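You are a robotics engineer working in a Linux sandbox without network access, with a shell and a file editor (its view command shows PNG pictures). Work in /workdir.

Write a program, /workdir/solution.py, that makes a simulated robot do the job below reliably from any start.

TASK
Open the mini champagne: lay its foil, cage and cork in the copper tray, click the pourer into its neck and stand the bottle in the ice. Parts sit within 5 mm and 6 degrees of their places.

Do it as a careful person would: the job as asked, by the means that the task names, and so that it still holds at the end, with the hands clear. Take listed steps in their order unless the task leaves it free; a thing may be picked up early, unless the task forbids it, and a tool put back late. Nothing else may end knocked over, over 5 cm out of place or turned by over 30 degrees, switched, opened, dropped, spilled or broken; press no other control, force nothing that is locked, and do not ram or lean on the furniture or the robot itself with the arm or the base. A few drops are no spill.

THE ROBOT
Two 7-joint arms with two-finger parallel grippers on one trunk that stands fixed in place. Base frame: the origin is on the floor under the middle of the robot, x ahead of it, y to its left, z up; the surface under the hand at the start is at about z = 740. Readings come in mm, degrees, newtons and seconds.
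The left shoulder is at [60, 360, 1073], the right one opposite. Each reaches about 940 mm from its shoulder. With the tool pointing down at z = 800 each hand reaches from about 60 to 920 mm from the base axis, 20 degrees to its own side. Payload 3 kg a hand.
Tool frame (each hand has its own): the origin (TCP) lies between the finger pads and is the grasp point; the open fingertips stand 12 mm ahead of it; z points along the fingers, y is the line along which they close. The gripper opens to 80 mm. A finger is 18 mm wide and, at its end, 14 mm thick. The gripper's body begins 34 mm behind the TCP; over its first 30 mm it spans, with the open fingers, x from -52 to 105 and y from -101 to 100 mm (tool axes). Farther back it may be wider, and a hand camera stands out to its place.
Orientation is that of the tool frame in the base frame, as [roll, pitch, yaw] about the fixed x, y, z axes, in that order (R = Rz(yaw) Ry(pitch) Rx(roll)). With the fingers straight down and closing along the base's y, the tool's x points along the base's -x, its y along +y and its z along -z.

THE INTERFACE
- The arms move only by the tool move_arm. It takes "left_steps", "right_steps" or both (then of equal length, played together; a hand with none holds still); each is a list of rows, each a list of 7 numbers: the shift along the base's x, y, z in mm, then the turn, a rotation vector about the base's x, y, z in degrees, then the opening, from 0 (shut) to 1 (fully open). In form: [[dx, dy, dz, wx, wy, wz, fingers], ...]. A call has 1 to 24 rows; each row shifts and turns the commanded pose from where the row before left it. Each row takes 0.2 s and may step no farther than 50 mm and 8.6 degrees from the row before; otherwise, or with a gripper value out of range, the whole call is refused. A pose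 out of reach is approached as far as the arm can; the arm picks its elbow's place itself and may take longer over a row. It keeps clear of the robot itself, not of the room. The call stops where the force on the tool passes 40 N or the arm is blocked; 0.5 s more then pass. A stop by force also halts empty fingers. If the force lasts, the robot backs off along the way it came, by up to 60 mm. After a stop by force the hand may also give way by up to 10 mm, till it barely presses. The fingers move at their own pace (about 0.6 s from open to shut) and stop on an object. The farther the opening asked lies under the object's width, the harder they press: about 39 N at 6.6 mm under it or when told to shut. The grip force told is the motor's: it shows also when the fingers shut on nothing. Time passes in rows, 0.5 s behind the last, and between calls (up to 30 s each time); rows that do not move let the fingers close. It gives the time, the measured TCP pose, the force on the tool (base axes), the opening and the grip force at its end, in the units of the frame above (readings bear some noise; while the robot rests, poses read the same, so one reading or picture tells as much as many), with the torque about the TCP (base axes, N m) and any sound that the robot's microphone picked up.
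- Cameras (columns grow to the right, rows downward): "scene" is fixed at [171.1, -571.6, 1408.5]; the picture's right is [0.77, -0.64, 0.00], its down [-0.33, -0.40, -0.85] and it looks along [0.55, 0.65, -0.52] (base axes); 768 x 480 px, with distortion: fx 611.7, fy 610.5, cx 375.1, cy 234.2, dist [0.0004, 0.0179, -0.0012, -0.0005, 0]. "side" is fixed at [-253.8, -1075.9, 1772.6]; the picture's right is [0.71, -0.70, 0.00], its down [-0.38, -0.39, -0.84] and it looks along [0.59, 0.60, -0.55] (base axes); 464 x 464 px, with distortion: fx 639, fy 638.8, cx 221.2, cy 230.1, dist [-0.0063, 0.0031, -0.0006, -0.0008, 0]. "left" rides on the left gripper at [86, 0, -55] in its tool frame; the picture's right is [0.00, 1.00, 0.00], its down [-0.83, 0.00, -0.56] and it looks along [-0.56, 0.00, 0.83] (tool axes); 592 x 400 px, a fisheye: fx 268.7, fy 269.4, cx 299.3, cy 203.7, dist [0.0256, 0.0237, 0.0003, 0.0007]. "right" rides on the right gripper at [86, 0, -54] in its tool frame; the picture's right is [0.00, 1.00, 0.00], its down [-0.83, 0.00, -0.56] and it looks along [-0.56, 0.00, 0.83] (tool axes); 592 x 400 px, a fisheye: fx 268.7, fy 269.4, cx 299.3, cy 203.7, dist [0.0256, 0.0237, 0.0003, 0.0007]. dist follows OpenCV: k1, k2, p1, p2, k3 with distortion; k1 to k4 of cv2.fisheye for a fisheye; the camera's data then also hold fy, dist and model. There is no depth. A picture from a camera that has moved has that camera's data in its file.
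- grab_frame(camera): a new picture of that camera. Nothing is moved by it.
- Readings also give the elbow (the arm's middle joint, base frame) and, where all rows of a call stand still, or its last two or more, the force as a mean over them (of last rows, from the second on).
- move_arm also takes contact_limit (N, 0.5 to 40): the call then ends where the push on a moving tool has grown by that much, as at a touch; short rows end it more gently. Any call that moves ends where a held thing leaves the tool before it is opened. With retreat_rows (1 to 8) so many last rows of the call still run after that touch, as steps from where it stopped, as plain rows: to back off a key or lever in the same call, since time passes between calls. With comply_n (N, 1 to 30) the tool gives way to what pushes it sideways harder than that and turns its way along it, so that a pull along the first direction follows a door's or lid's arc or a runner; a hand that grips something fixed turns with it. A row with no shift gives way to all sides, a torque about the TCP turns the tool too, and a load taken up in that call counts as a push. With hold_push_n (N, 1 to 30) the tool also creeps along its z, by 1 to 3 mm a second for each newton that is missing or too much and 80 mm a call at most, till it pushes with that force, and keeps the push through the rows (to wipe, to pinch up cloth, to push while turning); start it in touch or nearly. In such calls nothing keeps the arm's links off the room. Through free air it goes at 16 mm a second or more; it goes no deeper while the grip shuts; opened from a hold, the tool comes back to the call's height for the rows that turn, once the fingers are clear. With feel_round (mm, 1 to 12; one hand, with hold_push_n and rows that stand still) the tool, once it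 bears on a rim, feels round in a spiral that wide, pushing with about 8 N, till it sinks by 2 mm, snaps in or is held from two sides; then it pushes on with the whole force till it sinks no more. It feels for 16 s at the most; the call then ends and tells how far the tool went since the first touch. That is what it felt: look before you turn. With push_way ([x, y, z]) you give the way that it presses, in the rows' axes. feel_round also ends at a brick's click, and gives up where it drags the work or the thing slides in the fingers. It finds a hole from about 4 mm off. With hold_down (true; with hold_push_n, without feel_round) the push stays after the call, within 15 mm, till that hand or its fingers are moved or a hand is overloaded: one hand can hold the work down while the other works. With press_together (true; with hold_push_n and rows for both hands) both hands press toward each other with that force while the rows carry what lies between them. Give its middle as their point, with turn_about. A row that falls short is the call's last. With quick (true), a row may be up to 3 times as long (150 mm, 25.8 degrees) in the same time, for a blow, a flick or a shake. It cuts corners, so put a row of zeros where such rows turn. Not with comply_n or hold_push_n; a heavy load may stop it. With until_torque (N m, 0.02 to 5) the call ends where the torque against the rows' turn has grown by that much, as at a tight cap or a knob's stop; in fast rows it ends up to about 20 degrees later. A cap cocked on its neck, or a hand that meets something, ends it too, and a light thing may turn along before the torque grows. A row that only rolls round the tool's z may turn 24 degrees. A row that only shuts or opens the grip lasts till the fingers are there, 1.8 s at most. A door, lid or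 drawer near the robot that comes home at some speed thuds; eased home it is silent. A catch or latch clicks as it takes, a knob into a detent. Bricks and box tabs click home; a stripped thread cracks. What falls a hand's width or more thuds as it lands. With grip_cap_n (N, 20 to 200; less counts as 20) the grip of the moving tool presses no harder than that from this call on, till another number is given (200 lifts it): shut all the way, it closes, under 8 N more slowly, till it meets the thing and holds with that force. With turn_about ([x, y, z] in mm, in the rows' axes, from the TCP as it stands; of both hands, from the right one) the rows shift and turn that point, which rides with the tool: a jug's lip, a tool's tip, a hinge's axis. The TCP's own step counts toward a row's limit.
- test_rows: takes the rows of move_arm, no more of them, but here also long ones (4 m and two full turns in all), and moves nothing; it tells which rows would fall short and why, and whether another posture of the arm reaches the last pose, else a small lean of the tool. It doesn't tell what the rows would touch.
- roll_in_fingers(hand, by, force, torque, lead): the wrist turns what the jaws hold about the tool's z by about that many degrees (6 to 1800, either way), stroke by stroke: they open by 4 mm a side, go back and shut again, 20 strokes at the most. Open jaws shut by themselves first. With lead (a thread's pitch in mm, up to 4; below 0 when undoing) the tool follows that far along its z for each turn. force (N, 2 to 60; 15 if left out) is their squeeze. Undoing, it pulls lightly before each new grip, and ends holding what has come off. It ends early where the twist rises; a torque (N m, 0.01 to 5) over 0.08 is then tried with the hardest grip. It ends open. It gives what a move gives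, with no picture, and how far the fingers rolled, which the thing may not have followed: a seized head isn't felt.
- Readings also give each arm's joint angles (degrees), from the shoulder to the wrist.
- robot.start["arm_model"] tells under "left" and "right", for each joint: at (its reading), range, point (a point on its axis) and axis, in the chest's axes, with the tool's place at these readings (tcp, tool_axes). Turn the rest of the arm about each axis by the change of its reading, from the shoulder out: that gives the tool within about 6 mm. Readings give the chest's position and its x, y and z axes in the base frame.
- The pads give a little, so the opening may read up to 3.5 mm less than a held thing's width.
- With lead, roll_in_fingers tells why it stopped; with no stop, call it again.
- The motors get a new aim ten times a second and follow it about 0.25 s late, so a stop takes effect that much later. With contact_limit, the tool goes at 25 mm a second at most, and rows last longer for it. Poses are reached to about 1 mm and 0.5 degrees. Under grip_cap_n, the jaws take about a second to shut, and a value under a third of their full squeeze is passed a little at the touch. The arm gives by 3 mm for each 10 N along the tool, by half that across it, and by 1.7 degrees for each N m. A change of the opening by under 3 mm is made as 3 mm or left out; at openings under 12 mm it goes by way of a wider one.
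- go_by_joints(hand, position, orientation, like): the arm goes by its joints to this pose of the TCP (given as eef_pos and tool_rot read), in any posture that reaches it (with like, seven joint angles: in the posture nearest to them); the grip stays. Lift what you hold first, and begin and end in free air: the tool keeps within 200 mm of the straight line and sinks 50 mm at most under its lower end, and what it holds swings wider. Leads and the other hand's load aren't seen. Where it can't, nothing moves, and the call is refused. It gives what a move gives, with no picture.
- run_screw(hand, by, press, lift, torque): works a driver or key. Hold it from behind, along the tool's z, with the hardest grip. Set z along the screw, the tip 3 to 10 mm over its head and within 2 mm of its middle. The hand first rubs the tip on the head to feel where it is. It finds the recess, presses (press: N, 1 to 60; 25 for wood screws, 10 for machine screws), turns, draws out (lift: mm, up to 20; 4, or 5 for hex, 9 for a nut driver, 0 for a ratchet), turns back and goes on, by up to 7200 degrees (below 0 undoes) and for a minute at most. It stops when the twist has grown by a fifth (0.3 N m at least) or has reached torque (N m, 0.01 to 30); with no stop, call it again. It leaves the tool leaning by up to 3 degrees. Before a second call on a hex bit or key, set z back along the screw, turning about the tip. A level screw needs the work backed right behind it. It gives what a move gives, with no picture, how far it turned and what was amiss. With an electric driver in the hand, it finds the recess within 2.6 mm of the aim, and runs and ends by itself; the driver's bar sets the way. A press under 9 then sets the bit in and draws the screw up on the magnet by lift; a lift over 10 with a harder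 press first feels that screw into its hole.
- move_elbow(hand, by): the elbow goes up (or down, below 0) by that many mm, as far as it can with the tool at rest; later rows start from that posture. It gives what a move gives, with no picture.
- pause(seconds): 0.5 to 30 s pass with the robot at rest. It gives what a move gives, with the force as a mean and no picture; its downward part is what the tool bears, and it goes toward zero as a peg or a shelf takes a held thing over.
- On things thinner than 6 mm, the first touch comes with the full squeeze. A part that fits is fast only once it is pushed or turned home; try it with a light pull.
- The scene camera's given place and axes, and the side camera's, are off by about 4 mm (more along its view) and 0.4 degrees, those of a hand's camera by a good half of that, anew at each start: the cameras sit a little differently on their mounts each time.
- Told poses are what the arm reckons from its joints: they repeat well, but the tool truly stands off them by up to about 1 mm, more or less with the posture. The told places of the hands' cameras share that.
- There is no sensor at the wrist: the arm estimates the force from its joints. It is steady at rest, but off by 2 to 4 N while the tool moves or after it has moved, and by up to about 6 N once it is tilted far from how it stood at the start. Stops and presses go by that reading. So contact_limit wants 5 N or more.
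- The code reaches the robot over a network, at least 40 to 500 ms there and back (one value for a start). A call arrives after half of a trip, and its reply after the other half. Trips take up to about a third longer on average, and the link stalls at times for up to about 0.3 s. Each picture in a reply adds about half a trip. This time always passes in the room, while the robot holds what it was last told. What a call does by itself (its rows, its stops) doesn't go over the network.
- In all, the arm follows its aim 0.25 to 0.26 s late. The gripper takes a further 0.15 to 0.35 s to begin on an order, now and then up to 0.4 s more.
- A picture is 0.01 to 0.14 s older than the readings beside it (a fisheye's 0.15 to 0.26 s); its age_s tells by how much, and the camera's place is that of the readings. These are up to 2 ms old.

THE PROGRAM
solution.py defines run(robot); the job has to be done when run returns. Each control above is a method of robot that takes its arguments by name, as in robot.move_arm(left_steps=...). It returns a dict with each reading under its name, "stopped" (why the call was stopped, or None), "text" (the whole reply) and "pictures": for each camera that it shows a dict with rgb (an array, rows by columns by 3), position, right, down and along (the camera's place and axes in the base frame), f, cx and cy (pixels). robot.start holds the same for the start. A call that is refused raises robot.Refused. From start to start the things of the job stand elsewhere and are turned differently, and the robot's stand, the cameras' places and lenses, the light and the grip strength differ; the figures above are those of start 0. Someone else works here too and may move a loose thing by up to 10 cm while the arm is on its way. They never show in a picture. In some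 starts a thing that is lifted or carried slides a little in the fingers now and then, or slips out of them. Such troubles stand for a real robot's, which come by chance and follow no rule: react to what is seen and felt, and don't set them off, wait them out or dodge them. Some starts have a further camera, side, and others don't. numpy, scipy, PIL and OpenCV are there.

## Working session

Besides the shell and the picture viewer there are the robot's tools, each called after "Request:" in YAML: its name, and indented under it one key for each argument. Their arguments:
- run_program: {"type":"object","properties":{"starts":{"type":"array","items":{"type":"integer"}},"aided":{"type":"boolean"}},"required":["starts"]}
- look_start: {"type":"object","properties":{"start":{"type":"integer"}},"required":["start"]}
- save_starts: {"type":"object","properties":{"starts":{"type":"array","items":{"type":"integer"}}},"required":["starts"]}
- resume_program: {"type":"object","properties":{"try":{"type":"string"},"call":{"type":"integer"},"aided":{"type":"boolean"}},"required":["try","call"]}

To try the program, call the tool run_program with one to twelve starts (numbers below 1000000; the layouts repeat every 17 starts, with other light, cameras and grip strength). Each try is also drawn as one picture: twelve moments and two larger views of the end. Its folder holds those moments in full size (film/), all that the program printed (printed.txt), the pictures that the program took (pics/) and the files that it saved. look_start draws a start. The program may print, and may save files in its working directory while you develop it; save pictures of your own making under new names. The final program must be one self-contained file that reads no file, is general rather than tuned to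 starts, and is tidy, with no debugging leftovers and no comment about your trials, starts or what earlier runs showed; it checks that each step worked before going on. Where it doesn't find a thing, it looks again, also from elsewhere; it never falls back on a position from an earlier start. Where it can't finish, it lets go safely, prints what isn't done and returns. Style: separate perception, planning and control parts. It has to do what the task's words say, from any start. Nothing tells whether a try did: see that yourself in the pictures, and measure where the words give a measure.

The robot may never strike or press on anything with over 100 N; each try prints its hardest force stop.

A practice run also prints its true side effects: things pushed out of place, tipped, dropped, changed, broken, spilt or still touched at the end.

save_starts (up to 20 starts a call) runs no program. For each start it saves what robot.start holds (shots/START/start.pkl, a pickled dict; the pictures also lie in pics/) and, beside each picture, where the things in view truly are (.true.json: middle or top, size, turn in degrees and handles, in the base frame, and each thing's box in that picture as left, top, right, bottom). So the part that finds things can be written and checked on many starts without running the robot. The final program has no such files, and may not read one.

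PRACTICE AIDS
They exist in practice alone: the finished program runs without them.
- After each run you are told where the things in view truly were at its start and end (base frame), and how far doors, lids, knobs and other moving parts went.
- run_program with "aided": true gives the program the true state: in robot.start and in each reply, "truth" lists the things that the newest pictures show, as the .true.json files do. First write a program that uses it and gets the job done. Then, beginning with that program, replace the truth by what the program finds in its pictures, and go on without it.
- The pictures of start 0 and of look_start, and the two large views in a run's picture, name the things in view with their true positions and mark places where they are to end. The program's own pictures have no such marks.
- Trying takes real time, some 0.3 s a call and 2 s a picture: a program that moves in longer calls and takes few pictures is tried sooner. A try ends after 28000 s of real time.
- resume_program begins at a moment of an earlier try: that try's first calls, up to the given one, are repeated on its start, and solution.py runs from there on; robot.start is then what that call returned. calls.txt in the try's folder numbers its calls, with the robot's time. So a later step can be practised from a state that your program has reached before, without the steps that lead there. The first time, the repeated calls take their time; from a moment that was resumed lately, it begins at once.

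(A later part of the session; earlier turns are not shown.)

```bash
cd /workdir && cat src/d_plan.py
```

```text
# ======================================================================================
# Planning
# ======================================================================================

LEAST_GAP = 2.5         # between the hand and anything that it is not to touch
ROOMY_GAP = 14.0        # more room than this gains nothing
SWING_GAP = 30.0        # while the arm swings by its joints
FAR = 35.0              # distances are not worked out beyond this
ROW_SHIFT, ROW_TURN = 35.0, 7.0
SPINS = Pose(axes=about(UP, HEADINGS))

# No camera watches the room beside the robot, so the arms stay out of it. There is least room on
# the left, where the elbow is therefore carried inside its shoulder.
SIDES = [box((160, 375, 1360), (1500, 1500, 2500)), box((140, 425, 900), (400, 1500, 1360)),
         box((-900, 525, 0), (1500, 1500, 2500)), box((-900, -1500, 0), (1500, -780, 2500))]
ELBOW_SWING = {'left': 0.4, 'right': 0.0}     # sine of its angle off the vertical


class NoWay(Exception):
    """No motion was found that is in reach and clear of everything."""


class Arm:
    """Kinematics of one arm, for stacks of joint angles."""

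    def __init__(self, start, side):
        model = start['arm_model'][side]
        chest = Pose(start['chest position'], np.array(start['chest axes']).T)
        self.side = side
        self.zero = np.array(model['at'])
        self.low, self.high = np.array(model['range']).T
        self.points = chest.place(np.array(model['point']))
        self.axes = unit(np.array(model['axis']) @ chest.axes.T)
        self.tool = chest @ Pose(model['tcp'], Rotation.from_matrix(np.array(model['tool_axes']).T).as_matrix())
        self.shoulder = self.points[0]
        self.inward = -np.sign(self.shoulder[1])
        self.cross = np.cross(np.eye(3), self.axes[:, None])
        self.swing = ELBOW_SWING[side]

    def forward(self, joints):
        """The tool's pose, and a point and the axis of each joint."""
        angle = np.radians(joints - self.zero)[..., None, None]
        spins = np.eye(3) + np.sin(angle) * self.cross + (1 - np.cos(angle)) * (self.cross @ self.cross)
        shifts = self.points - (spins @ self.points[..., None])[..., 0]
        rot, at = np.eye(3), np.zeros(3)
        points, axes = [], []
        for i in range(7):
            at, rot = at + (rot @ shifts[..., i, :, None])[..., 0], rot @ spins[..., i, :, :]
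            points.append(at + rot @ self.points[i])
            axes.append(rot @ self.axes[i])
        return Pose(at, rot) @ self.tool, np.stack(points, -2), np.stack(axes, -2)

    def approach(self, joints, goal, rounds, swing=None):
        """Joint angles that put the tool at `goal`, and by how far they miss it."""
        for _ in range(rounds):
            tool, points, axes = self.forward(joints)
            miss = np.concatenate([goal.at - tool.at, 3.5 * turn_of(goal.axes @ np.swapaxes(tool.axes, -1, -2))], -1)
            slopes = np.concatenate([np.cross(axes, tool.at[..., None, :] - points), 200 * axes], -1)
            inverse = slopes @ np.linalg.inv(np.swapaxes(slopes, -1, -2) @ slopes + 30 * np.eye(6))
            step = (inverse @ miss[..., None])[..., 0]
            if swing is not None:
                elbow, wrist = points[..., 3, :] - self.shoulder, unit(points[..., 5, :] - self.shoulder)
                inward = self.inward * unit(np.cross(UP, wrist))
                pull = np.sum(np.cross(axes, elbow[..., None, :]) * inward[..., None, :], -1) * (np.arange(7) < 3)
                pull = pull - (inverse @ (np.swapaxes(slopes, -1, -2) @ pull[..., None]))[..., 0]
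                lack = swing * np.linalg.norm(np.cross(elbow, wrist), axis=-1) - np.sum(elbow * inward, -1)
                step = step + pull * (lack / (np.sum(pull * pull, -1) + 5000))[..., None]
            step = np.degrees(step)
            joints = joints + step * 20 / np.maximum(np.abs(step).max(-1, keepdims=True), 20)
            joints = np.clip(joints, self.low, self.high)
        return joints, np.linalg.norm(miss, axis=-1)

    def near(self, joints, goal):
        """The posture for a goal that is nearest to the given one, with the elbow in its usual place."""
        return self.approach(self.approach(joints, goal, 22, self.swing)[0], goal, 4)[0]

    def solve(self, goals):
        """A natural posture for each goal, and its strain (infinite if out of reach)."""
        joints = np.tile([70 * self.swing, 35, -70 * self.swing, 100, 0, 60, 0], (len(goals), 1))
        now = self.forward(joints[0])[0]
        swing = wrap(bearing(goals.at - 200 * goals.z - self.shoulder) - bearing(now.at - self.shoulder))
        joints[:, 0] += swing * self.axes[0, 2]
        now, _, axes = self.forward(joints)
        middle = (self.low[6] + self.high[6]) / 2
        roll = np.sum(turn_of(goals.axes @ np.swapaxes(now.axes, -1, -2)) * axes[:, 6], -1)
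        joints[:, 6] = middle + 0.8 * wrap(roll - middle)
        joints, miss = self.approach(self.near(joints, goals), goals, 1)
        return joints, np.where(miss < 1, self.strain(joints), np.inf)

    def track(self, joints, path):
        """The postures that rows along `path` lead to, and the worst strain among them."""
        postures, worst = [], 0.0
        for goal in path:
            reached, miss = self.approach(joints, goal, 4)
            worst = max(worst, self.strain(reached))
            if miss > 1.5 or np.abs(reached - joints).max() > 25 or worst == np.inf:
                return None, np.inf
            postures.append(joints := reached)
        return np.array(postures), worst

    def strain(self, joints):
        """Zero for an easy posture; grows near the joints' ends and at full stretch."""
        low, high = self.low.copy(), self.high.copy()
        low[3], high[5] = 28.0, 150.0
        room = np.minimum(joints - low, high - joints)
        return np.where(room.min(-1) < 7, np.inf, np.sum(np.maximum(1 - room / 28, 0) ** 2, -1))

    def links(self, joints):
        """Balls that cover the arm from the elbow to the wrist: centres and radii."""
        tool, points, axes = self.forward(joints)
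        elbow, wrist, along, across = points[..., 3, :], points[..., 5, :], axes[..., 4, :], axes[..., 5, :]
        back = along * np.sign(np.sum(along * (elbow - wrist), -1, keepdims=True))
        balls = [(elbow + 58 * axes[..., 3, :], 60), (elbow - 58 * axes[..., 3, :], 60),
                 (points[..., 2, :] * 0.8 + self.shoulder * 0.2, 65), (wrist + 300 * back, 65), (wrist + 215 * back, 62),
                 (wrist + 150 * back - 70 * across, 45), (wrist + 80 * back - 80 * across, 45),
                 (wrist - 70 * across, 60), (wrist, 58), (tool.at - 215 * tool.z, 52)]
        return np.stack([centre for centre, _ in balls], -2), np.array([radius for _, radius in balls], float)

    def solids(self, joints, width):
        centres, radii = self.links(joints)
        return hand_solids(self.forward(joints)[0], width) + [ball(*pair) for pair in zip(centres, radii)]


def clearance(solids, tools, skin, floor=TABLE - 1.5):
    """The least distance from the solids and the table to points that ride with each of the tool poses."""
    points = tools.place(skin)
    low, high = points.min(1), points.max(1)
    least = np.minimum(low[:, 2] - floor, FAR)
    for solid in solids:
        bottom, top = solid.bounds()
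        near = (np.maximum(low - top, bottom - high).max(1) < least) & (least > 0)
        if near.any():
            least[near] = np.minimum(least[near], solid.distance(points[near]).min(1))
    return least


BODY_SKIN = np.concatenate([solid.skin(9 if solid.bounds()[1][2] > -60 else 15) for solid in HAND_BODY])
BODY_SKIN = BODY_SKIN[np.min([solid.distance(BODY_SKIN) for solid in HAND_BODY], axis=0) > -0.5]
FINGER_ROOM = 5.0       # fingers need less room than the rest: they work next to things


@cache
def finger_skin(width):
    return np.concatenate([solid.skin(9) for solid in fingers(width)])


def hand_gap(solids, tools, width):
    """How much room the hand has at each of these poses."""
    if len(tools) > 200:
        return np.concatenate([hand_gap(solids, tools[i:i + 200], width) for i in range(0, len(tools), 200)])
    finger_gap = clearance(solids, tools, finger_skin(width))
    return np.minimum(clearance(solids, tools, BODY_SKIN), finger_gap + FINGER_ROOM * (finger_gap >= LEAST_GAP))


def crowding(gap):
    return np.where(gap < LEAST_GAP, np.inf, 2 * np.maximum(1 - gap / ROOMY_GAP, 0) ** 2)


def sweep(a, b, long_way=False, shift=ROW_SHIFT):
    """Poses from a to b that turn about the vertical and tilt about the closing line."""
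    spin = wrap(bearing(b.axes[:, 1]) - bearing(a.axes[:, 1]))
    spin -= 360 * np.sign(spin) * long_way
    rest = turn_of((about(UP, spin) @ a.axes).T @ b.axes)
    rows = max(np.linalg.norm(b.at - a.at) / shift, (abs(spin) + np.linalg.norm(rest)) / ROW_TURN)
    if rows < 1e-4:
        return []
    share = np.linspace(0, 1, int(np.ceil(rows)) + 1)[1:]
    return list(Pose(a.at + np.outer(share, b.at - a.at), about(UP, share * spin) @ a.axes @ turn(np.outer(share, rest))))


def at_least(pose, height):
    return pose.shifted(UP * max(height - pose.at[2], 0))


def backed(tool, by):
    return tool.shifted(-by * tool.z)


@dataclass(frozen=True)
class Grip:
    """How a thing is taken and carried."""
    spots: tuple        # height on its axis and offset of the TCP towards the hand, the best first
    opening: float
    squeeze: float
    lift: float         # how far it is raised before it is carried off
    standoff: float = 50.0
    tilts: tuple = tuple(np.arange(-180, 180, 7.5))

    @cache
    def holds(self, shape):
        """The poses that the thing may have in the tool's frame, and the cost of each."""
        poses, costs = [], []
        for rank, (height, offset) in enumerate(self.spots):
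            for tilt in self.tilts:
                grasp = Pose((-offset * np.sign(tilt), 0, height), hand_frame(0, tilt))[None]
                pads = grasp.place(finger_skin(width_across(shape, height)))[0]
                fits = np.min(level_distance(pads, 0) - np.interp(pads[:, 2], shape.heights, shape.radii, 0, 0)) > -1
                gap = clearance(shape.solids, grasp, BODY_SKIN, -np.inf)[0]
                if fits and gap > LEAST_GAP and (20 < abs(tilt) < 160 or not offset):
                    poses.append(grasp.inverse())
                    costs.append(0.1 * rank + crowding(2 * gap) / 4)
        return join(poses), np.array(costs)


def width_across(shape, height):
    return 2 * shape.radius_at(height + np.linspace(-7, 7, 8)).max()


GENTLE, FIRM = 20, 200
GRIPS = {FOIL: Grip(((35, 0), (28, 0)), 54, GENTLE, 58), CAGE: Grip(((31, 0), (30, 4)), 47, GENTLE, 50),
         CORK: Grip(((26, 0), (26, 4), (2, 0), (2, 9)), 42, FIRM, 40), POURER: Grip(((38, 0), (28, 3)), 43, FIRM, 40),
         BOTTLE: Grip(((176, 0),), 54, FIRM, 10, standoff=70)}
BODY_GRIP = Grip(((83, 3),), FULL_OPENING, FIRM, 5, standoff=75, tilts=(-90,))


@dataclass
class Load:
    """A thing in the hand."""
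    shape: Round
    held: Pose      # in the tool's frame
    grip: Grip

    def gap(self, solids, tools):
        heights = np.linspace(0, self.shape.length, 3 + int(self.shape.length // 12))
        rings = np.concatenate([RING[::5] * self.shape.radius_at(h) + UP * h for h in heights])
        return clearance(solids, tools, self.held.place(rings), floor=TABLE - ROOMY_GAP)


@dataclass(eq=False)
class Goal:
    """The poses at which a thing may be put, in the frame of the thing `anchor` (or of the robot)."""
    places: Pose
    costs: np.ndarray   # for each place, and for each of SPINS by which the thing is turned off it
    rise: float         # from how far above it the thing is lowered
    anchor: object = None
    leans: tuple = ()   # ways in which it may be let go leaning: angles across and along the closing line


@dataclass
class Transfer:
    """How a thing is taken for the way to a goal."""
    load: Load
    goal: Goal
    pick: Pose
    posture: np.ndarray     # of the arm as it waits and looks before the pick
    cost: float


def travel(first, last):
    """The cost of going from one posture to another; a wrist that has to flip over makes it dear."""
    return np.sum(((last - first) / (300, 300, 300, 300, 150, 300, 280)) ** 2, -1)


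def leant(tools, shape, places, lean):
    """Tool poses that tip a standing thing over the edge of its lower end."""
    along = unit(tools.axes[..., 1] * (1, 1, 0))
    way = unit(lean[0] * np.cross(along, UP) + lean[1] * along)
    end = 0 if places.flat().z[0, 2] > 0 else -1
    pivot = places.at + places.z * shape.heights[end] + shape.radii[end] * way
    return Pose(pivot, turn(np.cross(UP, way) * np.hypot(*lean))) @ tools.shifted(-pivot)


class Planner:
    """Finds motions for one arm among the given solids."""

    def __init__(self, arm, solids, frames=None):
        self.arm, self.solids, self.frames = arm, solids, frames or {}

    def places(self, goal):
        return self.frames.get(goal.anchor, Pose()) @ goal.places

    def arm_gap(self, postures):
        centres, radii = self.arm.links(postures)
        gaps = [centres[..., 2] - TABLE] + [solid.distance(centres) for solid in self.solids]
        return (np.min(gaps, axis=0) - radii).min(-1)

    def outreach(self, postures):
        """How deep the arm reaches into the room at the robot's sides."""
        centres, radii = self.arm.links(postures)
        return np.max([radii - side.distance(centres) for side in SIDES], axis=(0, -1))

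    def rate(self, tools, width):
        """The cost of each tool pose, and a posture for it."""
        cost, postures = np.full(len(tools), np.inf), np.zeros((len(tools), 7))
        free = np.linalg.norm(backed(tools, 207).at - self.arm.shoulder, axis=1) < 820
        if free.any():
            cost[free] = crowding(hand_gap(self.solids, tools[free], width))
        free = np.isfinite(cost)
        if free.any():
            postures[free], strain = self.arm.solve(tools[free])
            cost[free] += strain + crowding(self.arm_gap(postures[free]) / 2)
            cost[free] += crowding(LEAST_GAP - self.outreach(postures[free]) / 4)
        return cost, postures

    def follow(self, joints, path, width, load=None, spare=0.0):
        """The cost of a path from this posture, and the posture at its end."""
        if not path:
            return 0.0, joints
        postures, cost = self.arm.track(joints, path)
        if postures is None:
            return np.inf, None
        tools = join(path)
        gap = min(hand_gap(self.solids, tools, width).min(), self.arm_gap(postures).min() / 2)
        if load:
            gap = min(gap, load.gap(self.solids, tools).min())
        if self.outreach(postures).max() > max(self.outreach(joints), 0):
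            return np.inf, None
        return cost + crowding(gap - spare), postures[-1]

    def route(self, joints, start, goal, width, load=None):
        """The lowest good way through the air: its cost, its poses and the posture at its end."""
< truncated lines 312-329 >
...p.abs(goal - joints).max() / 4))
        tools, outreach = self.arm.forward(postures)[0], self.outreach(postures)
        straight = np.linspace(tools.at[0], tools.at[-1], len(postures))
        return (np.linalg.norm(tools.at - straight, axis=1).max() < 170 and tools.at[:, 2].min() > straight[:, 2].min() - 35
                and outreach.max() < max(outreach[0] + 1, 0)
                and self.arm_gap(postures).min() > SWING_GAP and hand_gap(self.solids, tools, width).min() > SWING_GAP)

    def swings(self, first, last, width, choices):
        """Postures by which the arm can swing from one posture to the other, or None; so many stops between are tried."""
        if self.swing_clear(first, last, width):
            return [last]
        chance = np.random.default_rng(0)
        stops = first + chance.uniform(-0.1, 1.1, (1500, 1)) * (last - first) + chance.normal(0, (30, 15, 8, 15, 20, 15, 15), (1500, 7))
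        stops += chance.normal(0, 25, (1500, 1)) * (1, 0, -1, 0, 0, 0, 0)
        stops = stops[np.isfinite(self.arm.strain(stops)) & (self.outreach(stops) < max(self.outreach(first), 0))]
        stops = stops[np.argsort(np.linalg.norm(stops - first, axis=1) + np.linalg.norm(stops - last, axis=1))]
        early, late = [], []
        for stop in stops[:choices]:
            leaves, arrives = self.swing_clear(first, stop, width), self.swing_clear(stop, last, width)
            if leaves and arrives:
                return [stop, last]
            for a, b in [(stop, b) for b in late[:8] if leaves] + [(a, stop) for a in early[:8] if arrives]:
                if self.swing_clear(a, b, width):
                    return [a, b, last]
            early += [stop] * int(leaves)
            late += [stop] * int(arrives)

    def ways_out(self, joints, width):
        """Paths from this posture into free air, each with the posture at its end."""
        tool = self.arm.forward(joints)[0]
        home = unit((self.arm.shoulder - tool.at) * (1, 1, 0))
        for height, back in ((220, 0), (280, 0), (280, 70), (160, 0), (340, 70), (220, 100), (340, 150), (280, -70), (0, 0)):
            high = at_least(tool, TABLE + height)
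            end = high.shifted(back * home)
            if hand_gap(self.solids, end[None], width)[0] > SWING_GAP:
                for path in (sweep(tool, high) + sweep(high, end), sweep(tool, end)):
                    cost, posture = self.follow(joints, path, width)
                    if cost < np.inf and self.arm_gap(posture) > SWING_GAP:
                        yield path, posture
                        break

    def journey(self, joints, posture, width):
        """How an empty hand gets into a posture: legs that are lists of poses, or postures to swing to."""
        if self.arm.swing and joints[1] < 1:
            # The elbow is behind the shoulder; it comes over the top while the arm is turned inward.
            stops = [np.array([*arm, 0, 70, joints[6]]) for arm in ((-15, -20, 78, 128), (80, 3, -5, 124))]
            if all(self.swing_clear(a, b, width) for a, b in zip([joints] + stops, stops)):
                return stops + self.journey(stops[-1], posture, width)
        start, goal = self.arm.forward(joints)[0], self.arm.forward(posture)[0]
        cost, path, reached = self.route(joints, start, goal, width)
        if cost < 2.5 and np.abs(reached - posture).max() < 20:
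            return [path]
        pairs = list(product(*[islice(self.ways_out(end, width), 3) for end in (joints, posture)]))
        for choices in (0, 500):
            for (leaving, first), (arriving, last) in pairs[::4] if choices else pairs:
                if stops := self.swings(first, last, width, choices):
                    return [leaving, *stops, arriving[-2::-1] + [goal]]
        if path is None:
            raise NoWay(f'the {self.arm.side} arm has no clear way')
        return [path]

    def stations(self, tools, width):
        """Costs and postures for tool poses by thing, by spin about the thing's axis and by hold.

        Where the thing lies on its side, only the spins with a level closing line count.
        """
        slant = np.abs(tools.axes[..., 2, 1])
        level = (slant < slant.min(1, keepdims=True) + 0.02) & (tools.z[..., 2] < 0.05)
        costs, postures = np.full(level.shape, np.inf), np.zeros(level.shape + (7,))
        costs[level], postures[level] = self.rate(tools[level], width)
        costs += 0.5 * (1 + tools.z[..., 2])
        if self.arm.side == 'left':     # it comes from its own side and leaves the middle to the right arm
            costs += 3 * (1 - tools.z @ towards(-55))
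        return costs, postures

    def pickings(self, things, held, width):
        tools = things[:, None, None] @ SPINS[:, None] @ held.inverse()
        return tools, *self.stations(tools, width)

    def placings(self, shape, held, goal, width):
        """Tool poses, costs and postures at a goal, by place and lean, by spin and by hold; and the place of each."""
        places = self.places(goal)[:, None, None]
        level = places @ SPINS[:, None] @ held.inverse()
        variants = [level] + [leant(level, shape, places, lean) for lean in goal.leans]
        tools = Pose(np.concatenate([v.at for v in variants]), np.concatenate([v.axes for v in variants]))
        leaning = np.repeat([0] + [0.2 + np.hypot(*lean) / 14 for lean in goal.leans], len(places))
        foot = (CAMERA.inverse() @ held).at - goal.rise * (tools.axes @ CAMERA.axes)[..., 2, :]
        unseen = angle_between(unit(foot), UP) > 42
        costs, postures = self.stations(tools, width)
        return tools, costs + leaning[:, None, None] + 1.5 * unseen, postures, np.tile(np.arange(len(places)), len(variants))

    def onward(self, shape, grip, things, goal):
        """For each pose of a thing and each of SPINS: the cost of bringing it from there to the goal."""
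        held, hold_costs = grip.holds(shape)
        picking = self.pickings(things, held, grip.opening)[1]
        usable, count = np.isfinite(picking).any((0, 1)), len(HEADINGS)
        if not usable.any():
            return np.full((len(things), count), np.inf)
        _, placing, _, sites = self.placings(shape, held[usable], goal, grip.opening)
        after = np.array([np.min(placing + np.roll(goal.costs[sites], spin, 1)[..., None], (0, 1)) for spin in range(count)])
        picking = (picking + hold_costs)[..., usable]
        return np.array([np.min(np.roll(picking, -spin, 1) + after, (1, 2)) for spin in range(count)]).T

    def carriage(self, joints, start, place, load, rise):
        """The cost of carrying a load to a place and leaving it there, and the way to above that place."""
        width, above = load.grip.opening, place.shifted(rise * UP)
        cost, path, joints = self.route(joints, start, above, width, load)
        for leg in (sweep(above, place), sweep(place, backed(place, load.grip.standoff))):
            if cost < np.inf:
                more, joints = self.follow(joints, leg, width)
                cost = max(cost, more)
        return cost, path

    def transfer(self, shape, pose, grip, goal):
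        """The best way to take a thing for this goal, or None."""
        held, hold_costs = grip.holds(shape)
        picks, pick_costs, postures = (a[0] for a in self.pickings(pose[None], held, grip.opening))
        usable = np.flatnonzero(np.isfinite(pick_costs).any(0))
        if not len(usable):
            return None
        places, place_costs, end_postures, sites = self.placings(shape, held[usable], goal, grip.opening)
        spin, hold = np.nonzero(np.isfinite(pick_costs))
        site, end_spin, end_hold = np.nonzero(np.isfinite(place_costs))
        i, j = np.nonzero(hold[:, None] == usable[end_hold])
        picks, places = picks[spin, hold], places[site, end_spin, end_hold]
        costs = (pick_costs[spin, hold] + hold_costs[hold])[i] + place_costs[site, end_spin, end_hold][j]
        costs += travel(postures[spin, hold][i], end_postures[site, end_spin, end_hold][j])
        costs += goal.costs[sites[site[j]], end_spin[j] - spin[i]]
        best, tried = None, {}
        for k in np.argsort(costs)[:np.isfinite(costs).sum()]:
            if sum(tried.values()) >= 60 or (best and (costs[k] > best.cost - 0.3 or sum(tried.values()) >= 16)):
                break
            ends = ('pick', i[k]), ('place', j[k])
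            if any(tried.get(end, 0) >= 2 for end in ends):
                continue
            tried.update({end: tried.get(end, 0) + 1 for end in ends})
            pick, posture, load = picks[i[k]], postures[spin[i[k]], hold[i[k]]], Load(shape, held[hold[i[k]]], grip)
            lifted = pick.shifted(grip.lift * UP)
            reach_cost, waiting = self.follow(posture, sweep(pick, backed(pick, grip.standoff), shift=17), grip.opening)
            lift_cost, raised = self.follow(posture, sweep(pick, lifted), grip.opening)
            if reach_cost + lift_cost < np.inf:
                cost = costs[k] + max(reach_cost, lift_cost, self.carriage(raised, lifted, places[j[k]], load, goal.rise)[0]) / 2
                if cost < (best.cost if best else np.inf):
                    best = Transfer(replace(load, held=pick.inverse() @ pose), goal, pick, waiting, cost)
        return best

    def delivery(self, joints, tool, load, goal):
        """Where the held thing is to be let go, in the goal's frame, and the way to above there."""
        places, costs, postures, sites = self.placings(load.shape, load.held[None], goal, load.grip.opening)
        places, costs = places.flat(), (costs + goal.costs[sites, :, None] + travel(joints, postures)).ravel()
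        best = np.inf, None, None
        for k in np.argsort(costs)[:min(np.isfinite(costs).sum(), 14)]:
            if costs[k] < best[0] - 0.3:
                cost, path = self.carriage(joints, tool, places[k], load, goal.rise)
                best = min(best, (costs[k] + cost / 2, places[k] @ load.held, path), key=lambda way: way[0])
        if best[0] == np.inf:
            raise NoWay(f'there is no clear way to put down the {load.shape.name}')
        return self.frames.get(goal.anchor, Pose()).inverse() @ best[1], best[2]

    def lookout(self, target, distance, used):
        """A posture from which the camera sees the target, away from the camera places already used."""
        headings, tilts = lattice(HEADINGS[::2], (-10, -35, -60)).T
        axes = hand_frame(headings, tilts) @ CAMERA.axes
        cameras = Pose(target - distance * axes[..., 2], axes)
        costs, postures = self.rate(cameras @ CAMERA.inverse(), FULL_OPENING)
        for solid in self.solids:
            costs += 3 * np.array([solid.entry(camera.at, camera.z) < distance - 30 for camera in cameras])
        for eye in used:
            costs += 2 * ramp(np.linalg.norm(cameras.at - eye, axis=1), distance / 2, 0)
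        costs += (1 + cameras.z[:, 2]) * 2
        if costs.min() == np.inf:
            raise NoWay('there is no place to look from')
        return postures[costs.argmin()]


def spread_out(costs, count, apart):
    """The indices of the cheapest points of AREA that lie at least `apart` from each other."""
    costs, chosen = costs.copy(), []
    while len(chosen) < count and costs.min() < np.inf:
        chosen.append(costs.argmin())
        costs[level_distance(AREA, AREA[chosen[-1]]) < apart] = np.inf
    return np.array(chosen, int)


def shortfall(value, wanted, scale):
    return np.maximum((wanted - value) / scale, 0) ** 2


def free_spin(places, costs, rise, anchor=None):
    return Goal(places, np.zeros((len(places), len(HEADINGS))) + np.reshape(costs, (-1, 1)), rise, anchor)


def work_goal(scene, shoulder):
    """Where the bottle may be opened: in easy reach of the arm at `shoulder`, and out of that arm's ways."""
    reach = level_distance(AREA, shoulder)
    costs = shortfall(-reach, -690, 60) + shortfall(reach, 520, 60) + level_distance(AREA, scene.pose(BOTTLE).at) / 400
    for site in [scene.pose(POURER).at] + [(scene.pose(TRAY) @ place).at for place in IN_TRAY.values()]:
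        way = (site - shoulder) * (1, 1, 0)
        nearest = shoulder + np.outer(np.clip((AREA - shoulder) @ way / (way @ way), 0, 1), way)
        aside = level_distance(AREA, nearest) * np.sign(np.cross(way, AREA - shoulder)[:, 2])
        costs += shortfall(aside, 180, 60)
    room = scene.room(BOTTLE)
    costs += np.where(room < 45, np.inf, shortfall(room, 70, 30))
    spots = spread_out(costs, 16, 25)
    return free_spin(Pose(AREA[spots]), costs[spots], BODY_GRIP.lift)


def staging_spots(scene, thing, shoulder, others):
    """Free spots of the table at which a thing may be set down to be taken in another way."""
    reach, room = level_distance(AREA, shoulder), scene.room(thing)
    costs = shortfall(-reach, -640, 60) + shortfall(reach, 500, 60) + level_distance(AREA, scene.pose(thing).at) / 500
    costs += np.where(room < 50, np.inf, shortfall(room, 110, 40))
    costs += shortfall(np.min([solid.distance(AREA + 60 * UP) for solid in others], axis=0), 150, 50)
    here = scene.pose(thing).at * (1, 1, 0) + TABLE * UP
    return [here] * (thing is BOTTLE) + list(AREA[spread_out(costs, 3, 70)])


def tray_goal(thing, keep_yaw):
    costs = np.where(HEADINGS == 0, 0, np.inf if keep_yaw else 0)[None]
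    if thing is BOTTLE:
        return Goal(IN_TRAY[thing][None], costs, TRAY.bucket_top - TRAY.well_floor + 14, TRAY)
    return Goal(IN_TRAY[thing][None], costs, 28, TRAY, tuple((0, lean) for lean in (-6, 6, -12, 12, -18, 18)))


NECK_GOAL = free_spin(Pose(UP * SEATS[POURER, BOTTLE])[None], 0, 30, BOTTLE)


def plan_transfer(planner, shape, pose, grip, goal, spots):
    """The next move that brings a thing towards its goal: directly, or by standing or laying it on the table first."""
    best = planner.transfer(shape, pose, grip, replace(goal, leans=()))
    if goal.leans and (best is None or best.cost > 1.5):
        best = planner.transfer(shape, pose, grip, goal) or best
    if best:
        return replace(best, goal=goal)
    upright = planner.places(goal).axes[0]
    for spot in spots:
        standing = shape.resting(spot, upright[None], TABLE)
        stand = Goal(standing, planner.onward(shape, grip, standing, goal), 10 if shape.name == BOTTLE.name else 25)
        if np.isinf(goal.costs).any():
            stand.costs += (wrap(HEADINGS) / 70) ** 2
        if pose.z @ upright[:, 2] < 0.7:
            stand.leans = tuple((lean, 0) for lean in (-8, 8, -16, 16))
        if best := shape is not POURER and planner.transfer(shape, pose, grip, stand):
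            return best
        lying = about(UP, HEADINGS) @ about(EY, 90)
        settled = shape.resting(spot, about(UP, HEADINGS) @ about(EY, 76 if shape is CORK else 90), TABLE)
        later = planner.onward(shape, grip, settled, goal if shape is POURER else stand).min(1)
        if best := planner.transfer(shape, pose, grip, free_spin(shape.resting(spot, lying, TABLE), later, 25)):
            return best
```

```bash
cd /workdir && sed -n 305,335p src/d_plan.py; echo ------; cat dev/q1.py; echo ------; cat dev/lib.py; echo ------; cat dev/dbg.py; echo -----; cat dev/q1all.sh; echo ----; cat dev/q2.py
```

```text
            gap = min(gap, load.gap(self.solids, tools).min())
        if self.outreach(postures).max() > max(self.outreach(joints), 0):
            return np.inf, None
        return cost + crowding(gap - spare), postures[-1]

    def route(self, joints, start, goal, width, load=None):
        """The lowest good way through the air: its cost, its poses and the posture at its end."""
        best = np.inf, None, None
        spin = wrap(bearing(goal.axes[:, 1]) - bearing(start.axes[:, 1]))
        low, high = sorted((start.at[2], goal.at[2]))
        for long_way in (False, True)[:1 + (abs(spin) > 50)]:
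            for height in (low, (low + high) / 2, high, high + 40, high + 100, high + 170):
                a, b = at_least(start, height), at_least(goal, height)
                path = sweep(start, a) + sweep(a, b, long_way) + sweep(b, goal)
                cost, posture = self.follow(joints, path, width, load, spare=1.5)
                cost += (height - low) / 400 + long_way * 0.3
                if cost < best[0]:
                    best = cost, path, posture
                if best[0] < (height - low) / 400 + 0.5:
                    return best
        return best

    def swing_clear(self, joints, goal, width):
        """Whether the arm can go straight by its joints from one posture to the other."""
        postures = np.linspace(joints, goal, 3 + int(np.abs(goal - joints).max() / 4))
        tools, outreach = self.arm.forward(postures)[0], self.outreach(postures)
        straight = np.linspace(tools.at[0], tools.at[-1], len(postures))
        return (np.linalg.norm(tools.at - straight, axis=1).max() < 170 and tools.at[:, 2].min() > straight[:, 2].min() - 35
                and outreach.max() < max(outreach[0] + 1, 0)
                and self.arm_gap(postures).min() > SWING_GAP and hand_gap(self.solids, tools, width).min() > SWING_GAP)

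------
# offline: survey from the start pictures, then plan the whole job kinematically
from lib import *
import dbg
if os.environ.get('V'): dbg.on()
def desc(t):
    z=t.z; y=t.axes[:,1]; h=bearing(y)-90; return f"at {t.at.round(0)} head {wrap(h):.0f} tilt {np.degrees(np.arctan2(z@towards(h),-z[2])):.0f}"
def survey(s):
    st=start(s); sc=Scene(); V=[]
    for h in ('left','right'):
        tool=tool_of(st,h); V.append(View(st['pictures'][h],calibrate_camera(st['pictures'][h],tool),hand_solids(tool,80)))
    for th in (TRAY,LEAFLET,STAND,BOTTLE):
        if not sc.find(th,V): print('   not found',th.name)
    T=truth_of(s)['mini champagne bottle']
    if BOTTLE not in sc.poses: sc.poses[BOTTLE]=Pose(np.array(T['centre'])*[1,1,0]+740*UP,about(UP,T['yaw']))
    for v in V: sc.map_table(v)
    if s%17==5: sc.bare[(AREA[:,0]>240)&(AREA[:,0]<450)&(AREA[:,1]>-290)&(AREA[:,1]<130)]=1
    print('  bottle err',(sc.poses[BOTTLE].at-T['centre'])[:2],wrap(sc.poses[BOTTLE].yaw-T['yaw']).round(1))
    return st,sc
def sim(s):
    t0=time.time(); st,sc=survey(s); print('START',s,f'{time.time()-t0:.1f}s')
    arms={h:Arm(st,h) for h in ('left','right')}; q={h:np.array(st[h+'_joint angles'],float) for h in arms}; w={'left':80,'right':80}
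    def planner(h,*wo):
        o='left' if h=='right' else 'right'
        return Planner(arms[h],sc.solids(*wo)+arms[o].solids(q[o],w[o]),sc.poses)
    def execute(h,thing,T):
        dbg.dump()
        if T is None: raise NoWay('no transfer')
        A=arms[h]; g=T.load.grip
        legs=planner(h).journey(q[h],T.posture,g.opening); q[h]=T.posture
        q[h]=A.track(q[h],sweep(A.forward(q[h])[0],T.pick)+sweep(T.pick,T.pick.shifted(g.lift*UP)))[0][-1]
        sc.take(thing); P=planner(h); local,path=P.delivery(q[h],T.pick.shifted(g.lift*UP),T.load,T.goal)
        end=P.frames.get(T.goal.anchor,Pose())@local; place=end@T.load.held.inverse()
        q[h]=A.track(q[h],path+sweep(place.shifted(UP*T.goal.rise),place)+sweep(place,backed(place,g.standoff))*(h=='right'))[0][-1]
        print(f"  {h[0]} {thing.name:7s} cost {T.cost:.1f} legs {[len(l) if isinstance(l,list) else 'J' for l in legs]} pick {desc(T.pick)} -> {desc(place)} rows {len(path)} top {max([0]+[p.at[2] for p in path]):.0f} {'ANCHOR' if T.goal.anchor else ''} lean {angle_between(end.z,UP):.0f} {time.time()-t0:.1f}s q {q[h].round().astype(int)}")
        if abs(end.z[2])>.7: end=T.load.shape.resting(T.load.shape.middle(end),turn(np.degrees(np.cross(end.z,UP*np.sign(end.z[2]))))@end.axes,740) if not T.goal.anchor else end
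        elif thing is CORK: end=CORK.resting(CORK.middle(end),about(UP,bearing(end.z))@about(EY,76),740)
        dbg.LOG.clear(); sc.put(thing,end); return T.goal.anchor
    t0=time.time(); T=planner('left',BOTTLE).transfer(sc.shape(BOTTLE),sc.pose(BOTTLE),BODY_GRIP,work_goal(sc,arms['right'].shoulder))
    execute('left',BOTTLE,T); w['left']=56
    for th in (FOIL,CAGE,CORK,POURER,BOTTLE):
        if th is BOTTLE:
            A=arms['left']; a=A.forward(q['left'])[0]; b=backed(a,75); q['left']=A.track(q['left'],sweep(a,b))[0][-1]; w['left']=80
        for hop in range(3):
            t0=time.time(); P=planner('right',th)
            T=plan_transfer(P,sc.shape(th),sc.pose(th),GRIPS[th],NECK_GOAL if th is POURER else tray_goal(th,th in (CAGE,BOTTLE) and hop<2),staging_spots(sc,th,arms['right'].shoulder,P.solids))
            if T is None: dbg.dump(); print('  NO WAY',th.name); sc.take(th); break
            if execute('right',th,T): break
        if th is POURER: sc.take(POURER); sc.bases[POURER]=BOTTLE
if __name__=='__main__':
    for s in map(int,sys.argv[1:]):
        try: sim(s)
        except NoWay as e: dbg.dump(); print('  NOWAY',e)
------
# loads src/*.py as one namespace and adds drawing helpers
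import sys,pickle,json,glob,time,os; sys.path.insert(0,'/workdir')
for _f in sorted(glob.glob('/workdir/src/*.py')): exec(compile(open(_f).read(),_f,'exec'))
from PIL import Image
from mont import mont
np.set_printoptions(precision=2,suppress=True,linewidth=200)
def start(s): return pickle.load(open(f'/workdir/shots/{s}/start.pkl','rb'))
def tool_of(st,h): return Pose(st[h+'_eef_pos'],Rotation.from_euler('xyz',st[h+'_tool_rot'],degrees=True).as_matrix())
def truth_of(s):
    T={}
    for c in ('right','left','scene','side'):
        try:
            for t in json.load(open(f'/workdir/shots/{s}/pics/000_{c}.true.json'))['things']: T[t['name']]=t
        except FileNotFoundError: pass
    return T
def pic_of(png):
    d=json.load(open(png[:-4]+'.json')); d['rgb']=np.array(Image.open(png).convert('RGB')); return d
def draw(v,sets,s=3,crop=True,pad=20,base=None):
    im=cv2.resize((np.clip(v.image if base is None else base,0,1)*255).astype(np.uint8),None,fx=s,fy=s,interpolation=cv2.INTER_CUBIC); U=[]
    for P,col in zip(sets,[(0,255,0),(255,0,255),(0,255,255),(255,0,0),(255,255,0),(0,0,255)]*5):
        px=v.project(P); px=px[v.shows(P,px)]; uv=(px+.5)*s-.5; U.append(uv)
        for u in uv: cv2.circle(im,(int(round(u[0])),int(round(u[1]))),1,col,-1)
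    U=np.concatenate(U)
    if crop and len(U): lo=np.maximum(U.min(0)-pad,0).astype(int); hi=(U.max(0)+pad).astype(int); im=im[lo[1]:hi[1],lo[0]:hi[0]]
    return Image.fromarray(im)
def outl(app,pose,v): return pose.place(app.outline(pose,v.eye)[0])
------
import lib
from lib import *
from collections import Counter
LOG=Counter(); VERB=[False]
_f=Planner.follow
def why(self,joints,path,width,load,spare):
    if not path: return 'ok'
    q=joints; ps=[]
    for i,g in enumerate(path):
        r,miss=self.arm.approach(q,g,4)
        if miss>1.5: return f'miss'
        if np.abs(r-q).max()>25: return 'jump j%d'%(np.abs(r-q).argmax()+1)
        if self.arm.strain(r)==np.inf:
            lo,hi=self.arm.low.copy(),self.arm.high.copy(); lo[3]=28; hi[5]=150
            return 'limit j%d'%(np.minimum(r-lo,hi-r).argmin()+1)
        ps.append(q:=r)
    ps=np.array(ps); t=join(path)
    if self.outreach(ps).max()>max(self.outreach(joints),0): return 'outreach'
    if hand_gap(self.solids,t,width).min()-spare<LEAST_GAP: return 'hand'
    if self.arm_gap(ps).min()/2-spare<LEAST_GAP: return 'arm'
    if load and load.gap(self.solids,t).min()-spare<LEAST_GAP: return 'load'
    return 'ok'
def follow(self,joints,path,width,load=None,spare=0.0):
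    r=_f(self,joints,path,width,load,spare)
    fr=sys._getframe(1); key=f'{fr.f_code.co_name}:{fr.f_lineno}'
    LOG[key+' '+('ok' if r[0]<np.inf else why(self,joints,path,width,load,spare))]+=1
    return r
_s=Planner.stations
def stations(self,tools,width):
    r=_s(self,tools,width); LOG[f'{sys._getframe(1).f_code.co_name} {r[0].shape} n={np.isfinite(r[0]).sum()} min={r[0].min():.1f}']+=1; return r
_c=Planner.swing_clear
def swing_clear(self,a,b,width):
    r=_c(self,a,b,width); k='ok'
    if not r:
        ps=np.linspace(a,b,3+int(np.abs(b-a).max()/4)); t=self.arm.forward(ps)[0]; o=self.outreach(ps); st=np.linspace(t.at[0],t.at[-1],len(ps))
        k='dev' if np.linalg.norm(t.at-st,axis=1).max()>=170 else 'sink' if t.at[:,2].min()<=st[:,2].min()-35 else 'out' if o.max()>=max(o[0]+1,0) else 'arm' if self.arm_gap(ps).min()<=30 else 'hand'
    LOG['swing '+k]+=1; return r
def on(): Planner.swing_clear=swing_clear; Planner.follow=follow; Planner.stations=stations
def dump():
    for k,v in LOG.items(): print('       |',k,v)
    LOG.clear()
def render(groups,path='../view/a.png',centre=(650,0,860),s=0.9):
    """top, front and side views of lists of solids"""
    ims=[]
    for ax in (np.array([[0,-1,0],[-1,0,0]]),np.array([[0,-1,0],[0,0,-1]]),np.array([[1,0,0],[0,0,-1]])):
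        im=np.full((800,800,3),255,np.uint8)
        for solids,col in zip(groups,[(90,90,90),(220,0,0),(0,0,220),(0,160,0),(200,120,0)]):
            for so in solids:
                if so.pad>0:
                    u=(so.pose.at-centre)@ax.T*s+400; cv2.circle(im,tuple(int(v) for v in u),int(so.pad*s),col,1)
                else:
                    u=((so.skin(8)-centre)@ax.T*s+400).astype(np.int32); cv2.polylines(im,[cv2.convexHull(u)],True,col,1)
        ims.append(Image.fromarray(im))
    mont(ims,path,3)
-----
(python q1.py $1 > /tmp/a.txt 2>&1 &  python q1.py $2 > /tmp/b.txt 2>&1; wait); cat /tmp/a.txt /tmp/b.txt | sed "s/at \[/[/g; s/ rows.* top/ top/; s/pick //; s/'//g; s/\. / /g; s/\.\]/]/g; s/head /h/g; s/tilt /t/g; s/ANCHOR/*/; s/  */ /g" | grep -v "bottle err" | cut -c1-170
----
# cost of the three placings, with the tray where it is and drawn nearer
from q1 import *
for s in map(int,sys.argv[1:]):
    st,sc=survey(s); A=Arm(st,'right'); T0=sc.poses[TRAY]; sc.poses.pop(BOTTLE)
    D=[level_distance((T0@IN_TRAY[t]).at,A.shoulder) for t in (FOIL,CAGE,CORK)]
    print('START',s,np.round(D))
    home=unit((A.shoulder-T0.at)*(1,1,0))
    for sh in (0,42)[:1+(max(D)>790)]:
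        sc.poses[TRAY]=T0.shifted(home*sh); out=''
        for t in (FOIL,CAGE,CORK): sc.poses.pop(t,None)
        for t in (FOIL,CAGE,CORK):
            P=Planner(A,sc.solids(),sc.poses); g=GRIPS[t]; held,hc=g.holds(t); goal=tray_goal(t,False)
            tz=held.inverse().z[:,2]; ok=(tz>.6) if t is CORK else (tz<-.6)
            tools,c,q,si=P.placings(t,held[ok],goal,g.opening); c=c+hc[ok]
            i=np.unravel_index(c.argmin(),c.shape)
            out+=f' | {t.name} flat {c[0].min():.1f} (n{np.isfinite(c[0]).sum()}) best {c.min():.1f} lean {(0,6,6,12,12,18,18)[i[0]]} {desc(tools[i])[20:]}'
            sc.poses[t]=sc.poses[TRAY]@IN_TRAY[t]
        print('  ',sh,out.replace('head ','h').replace('tilt ','t'))
```

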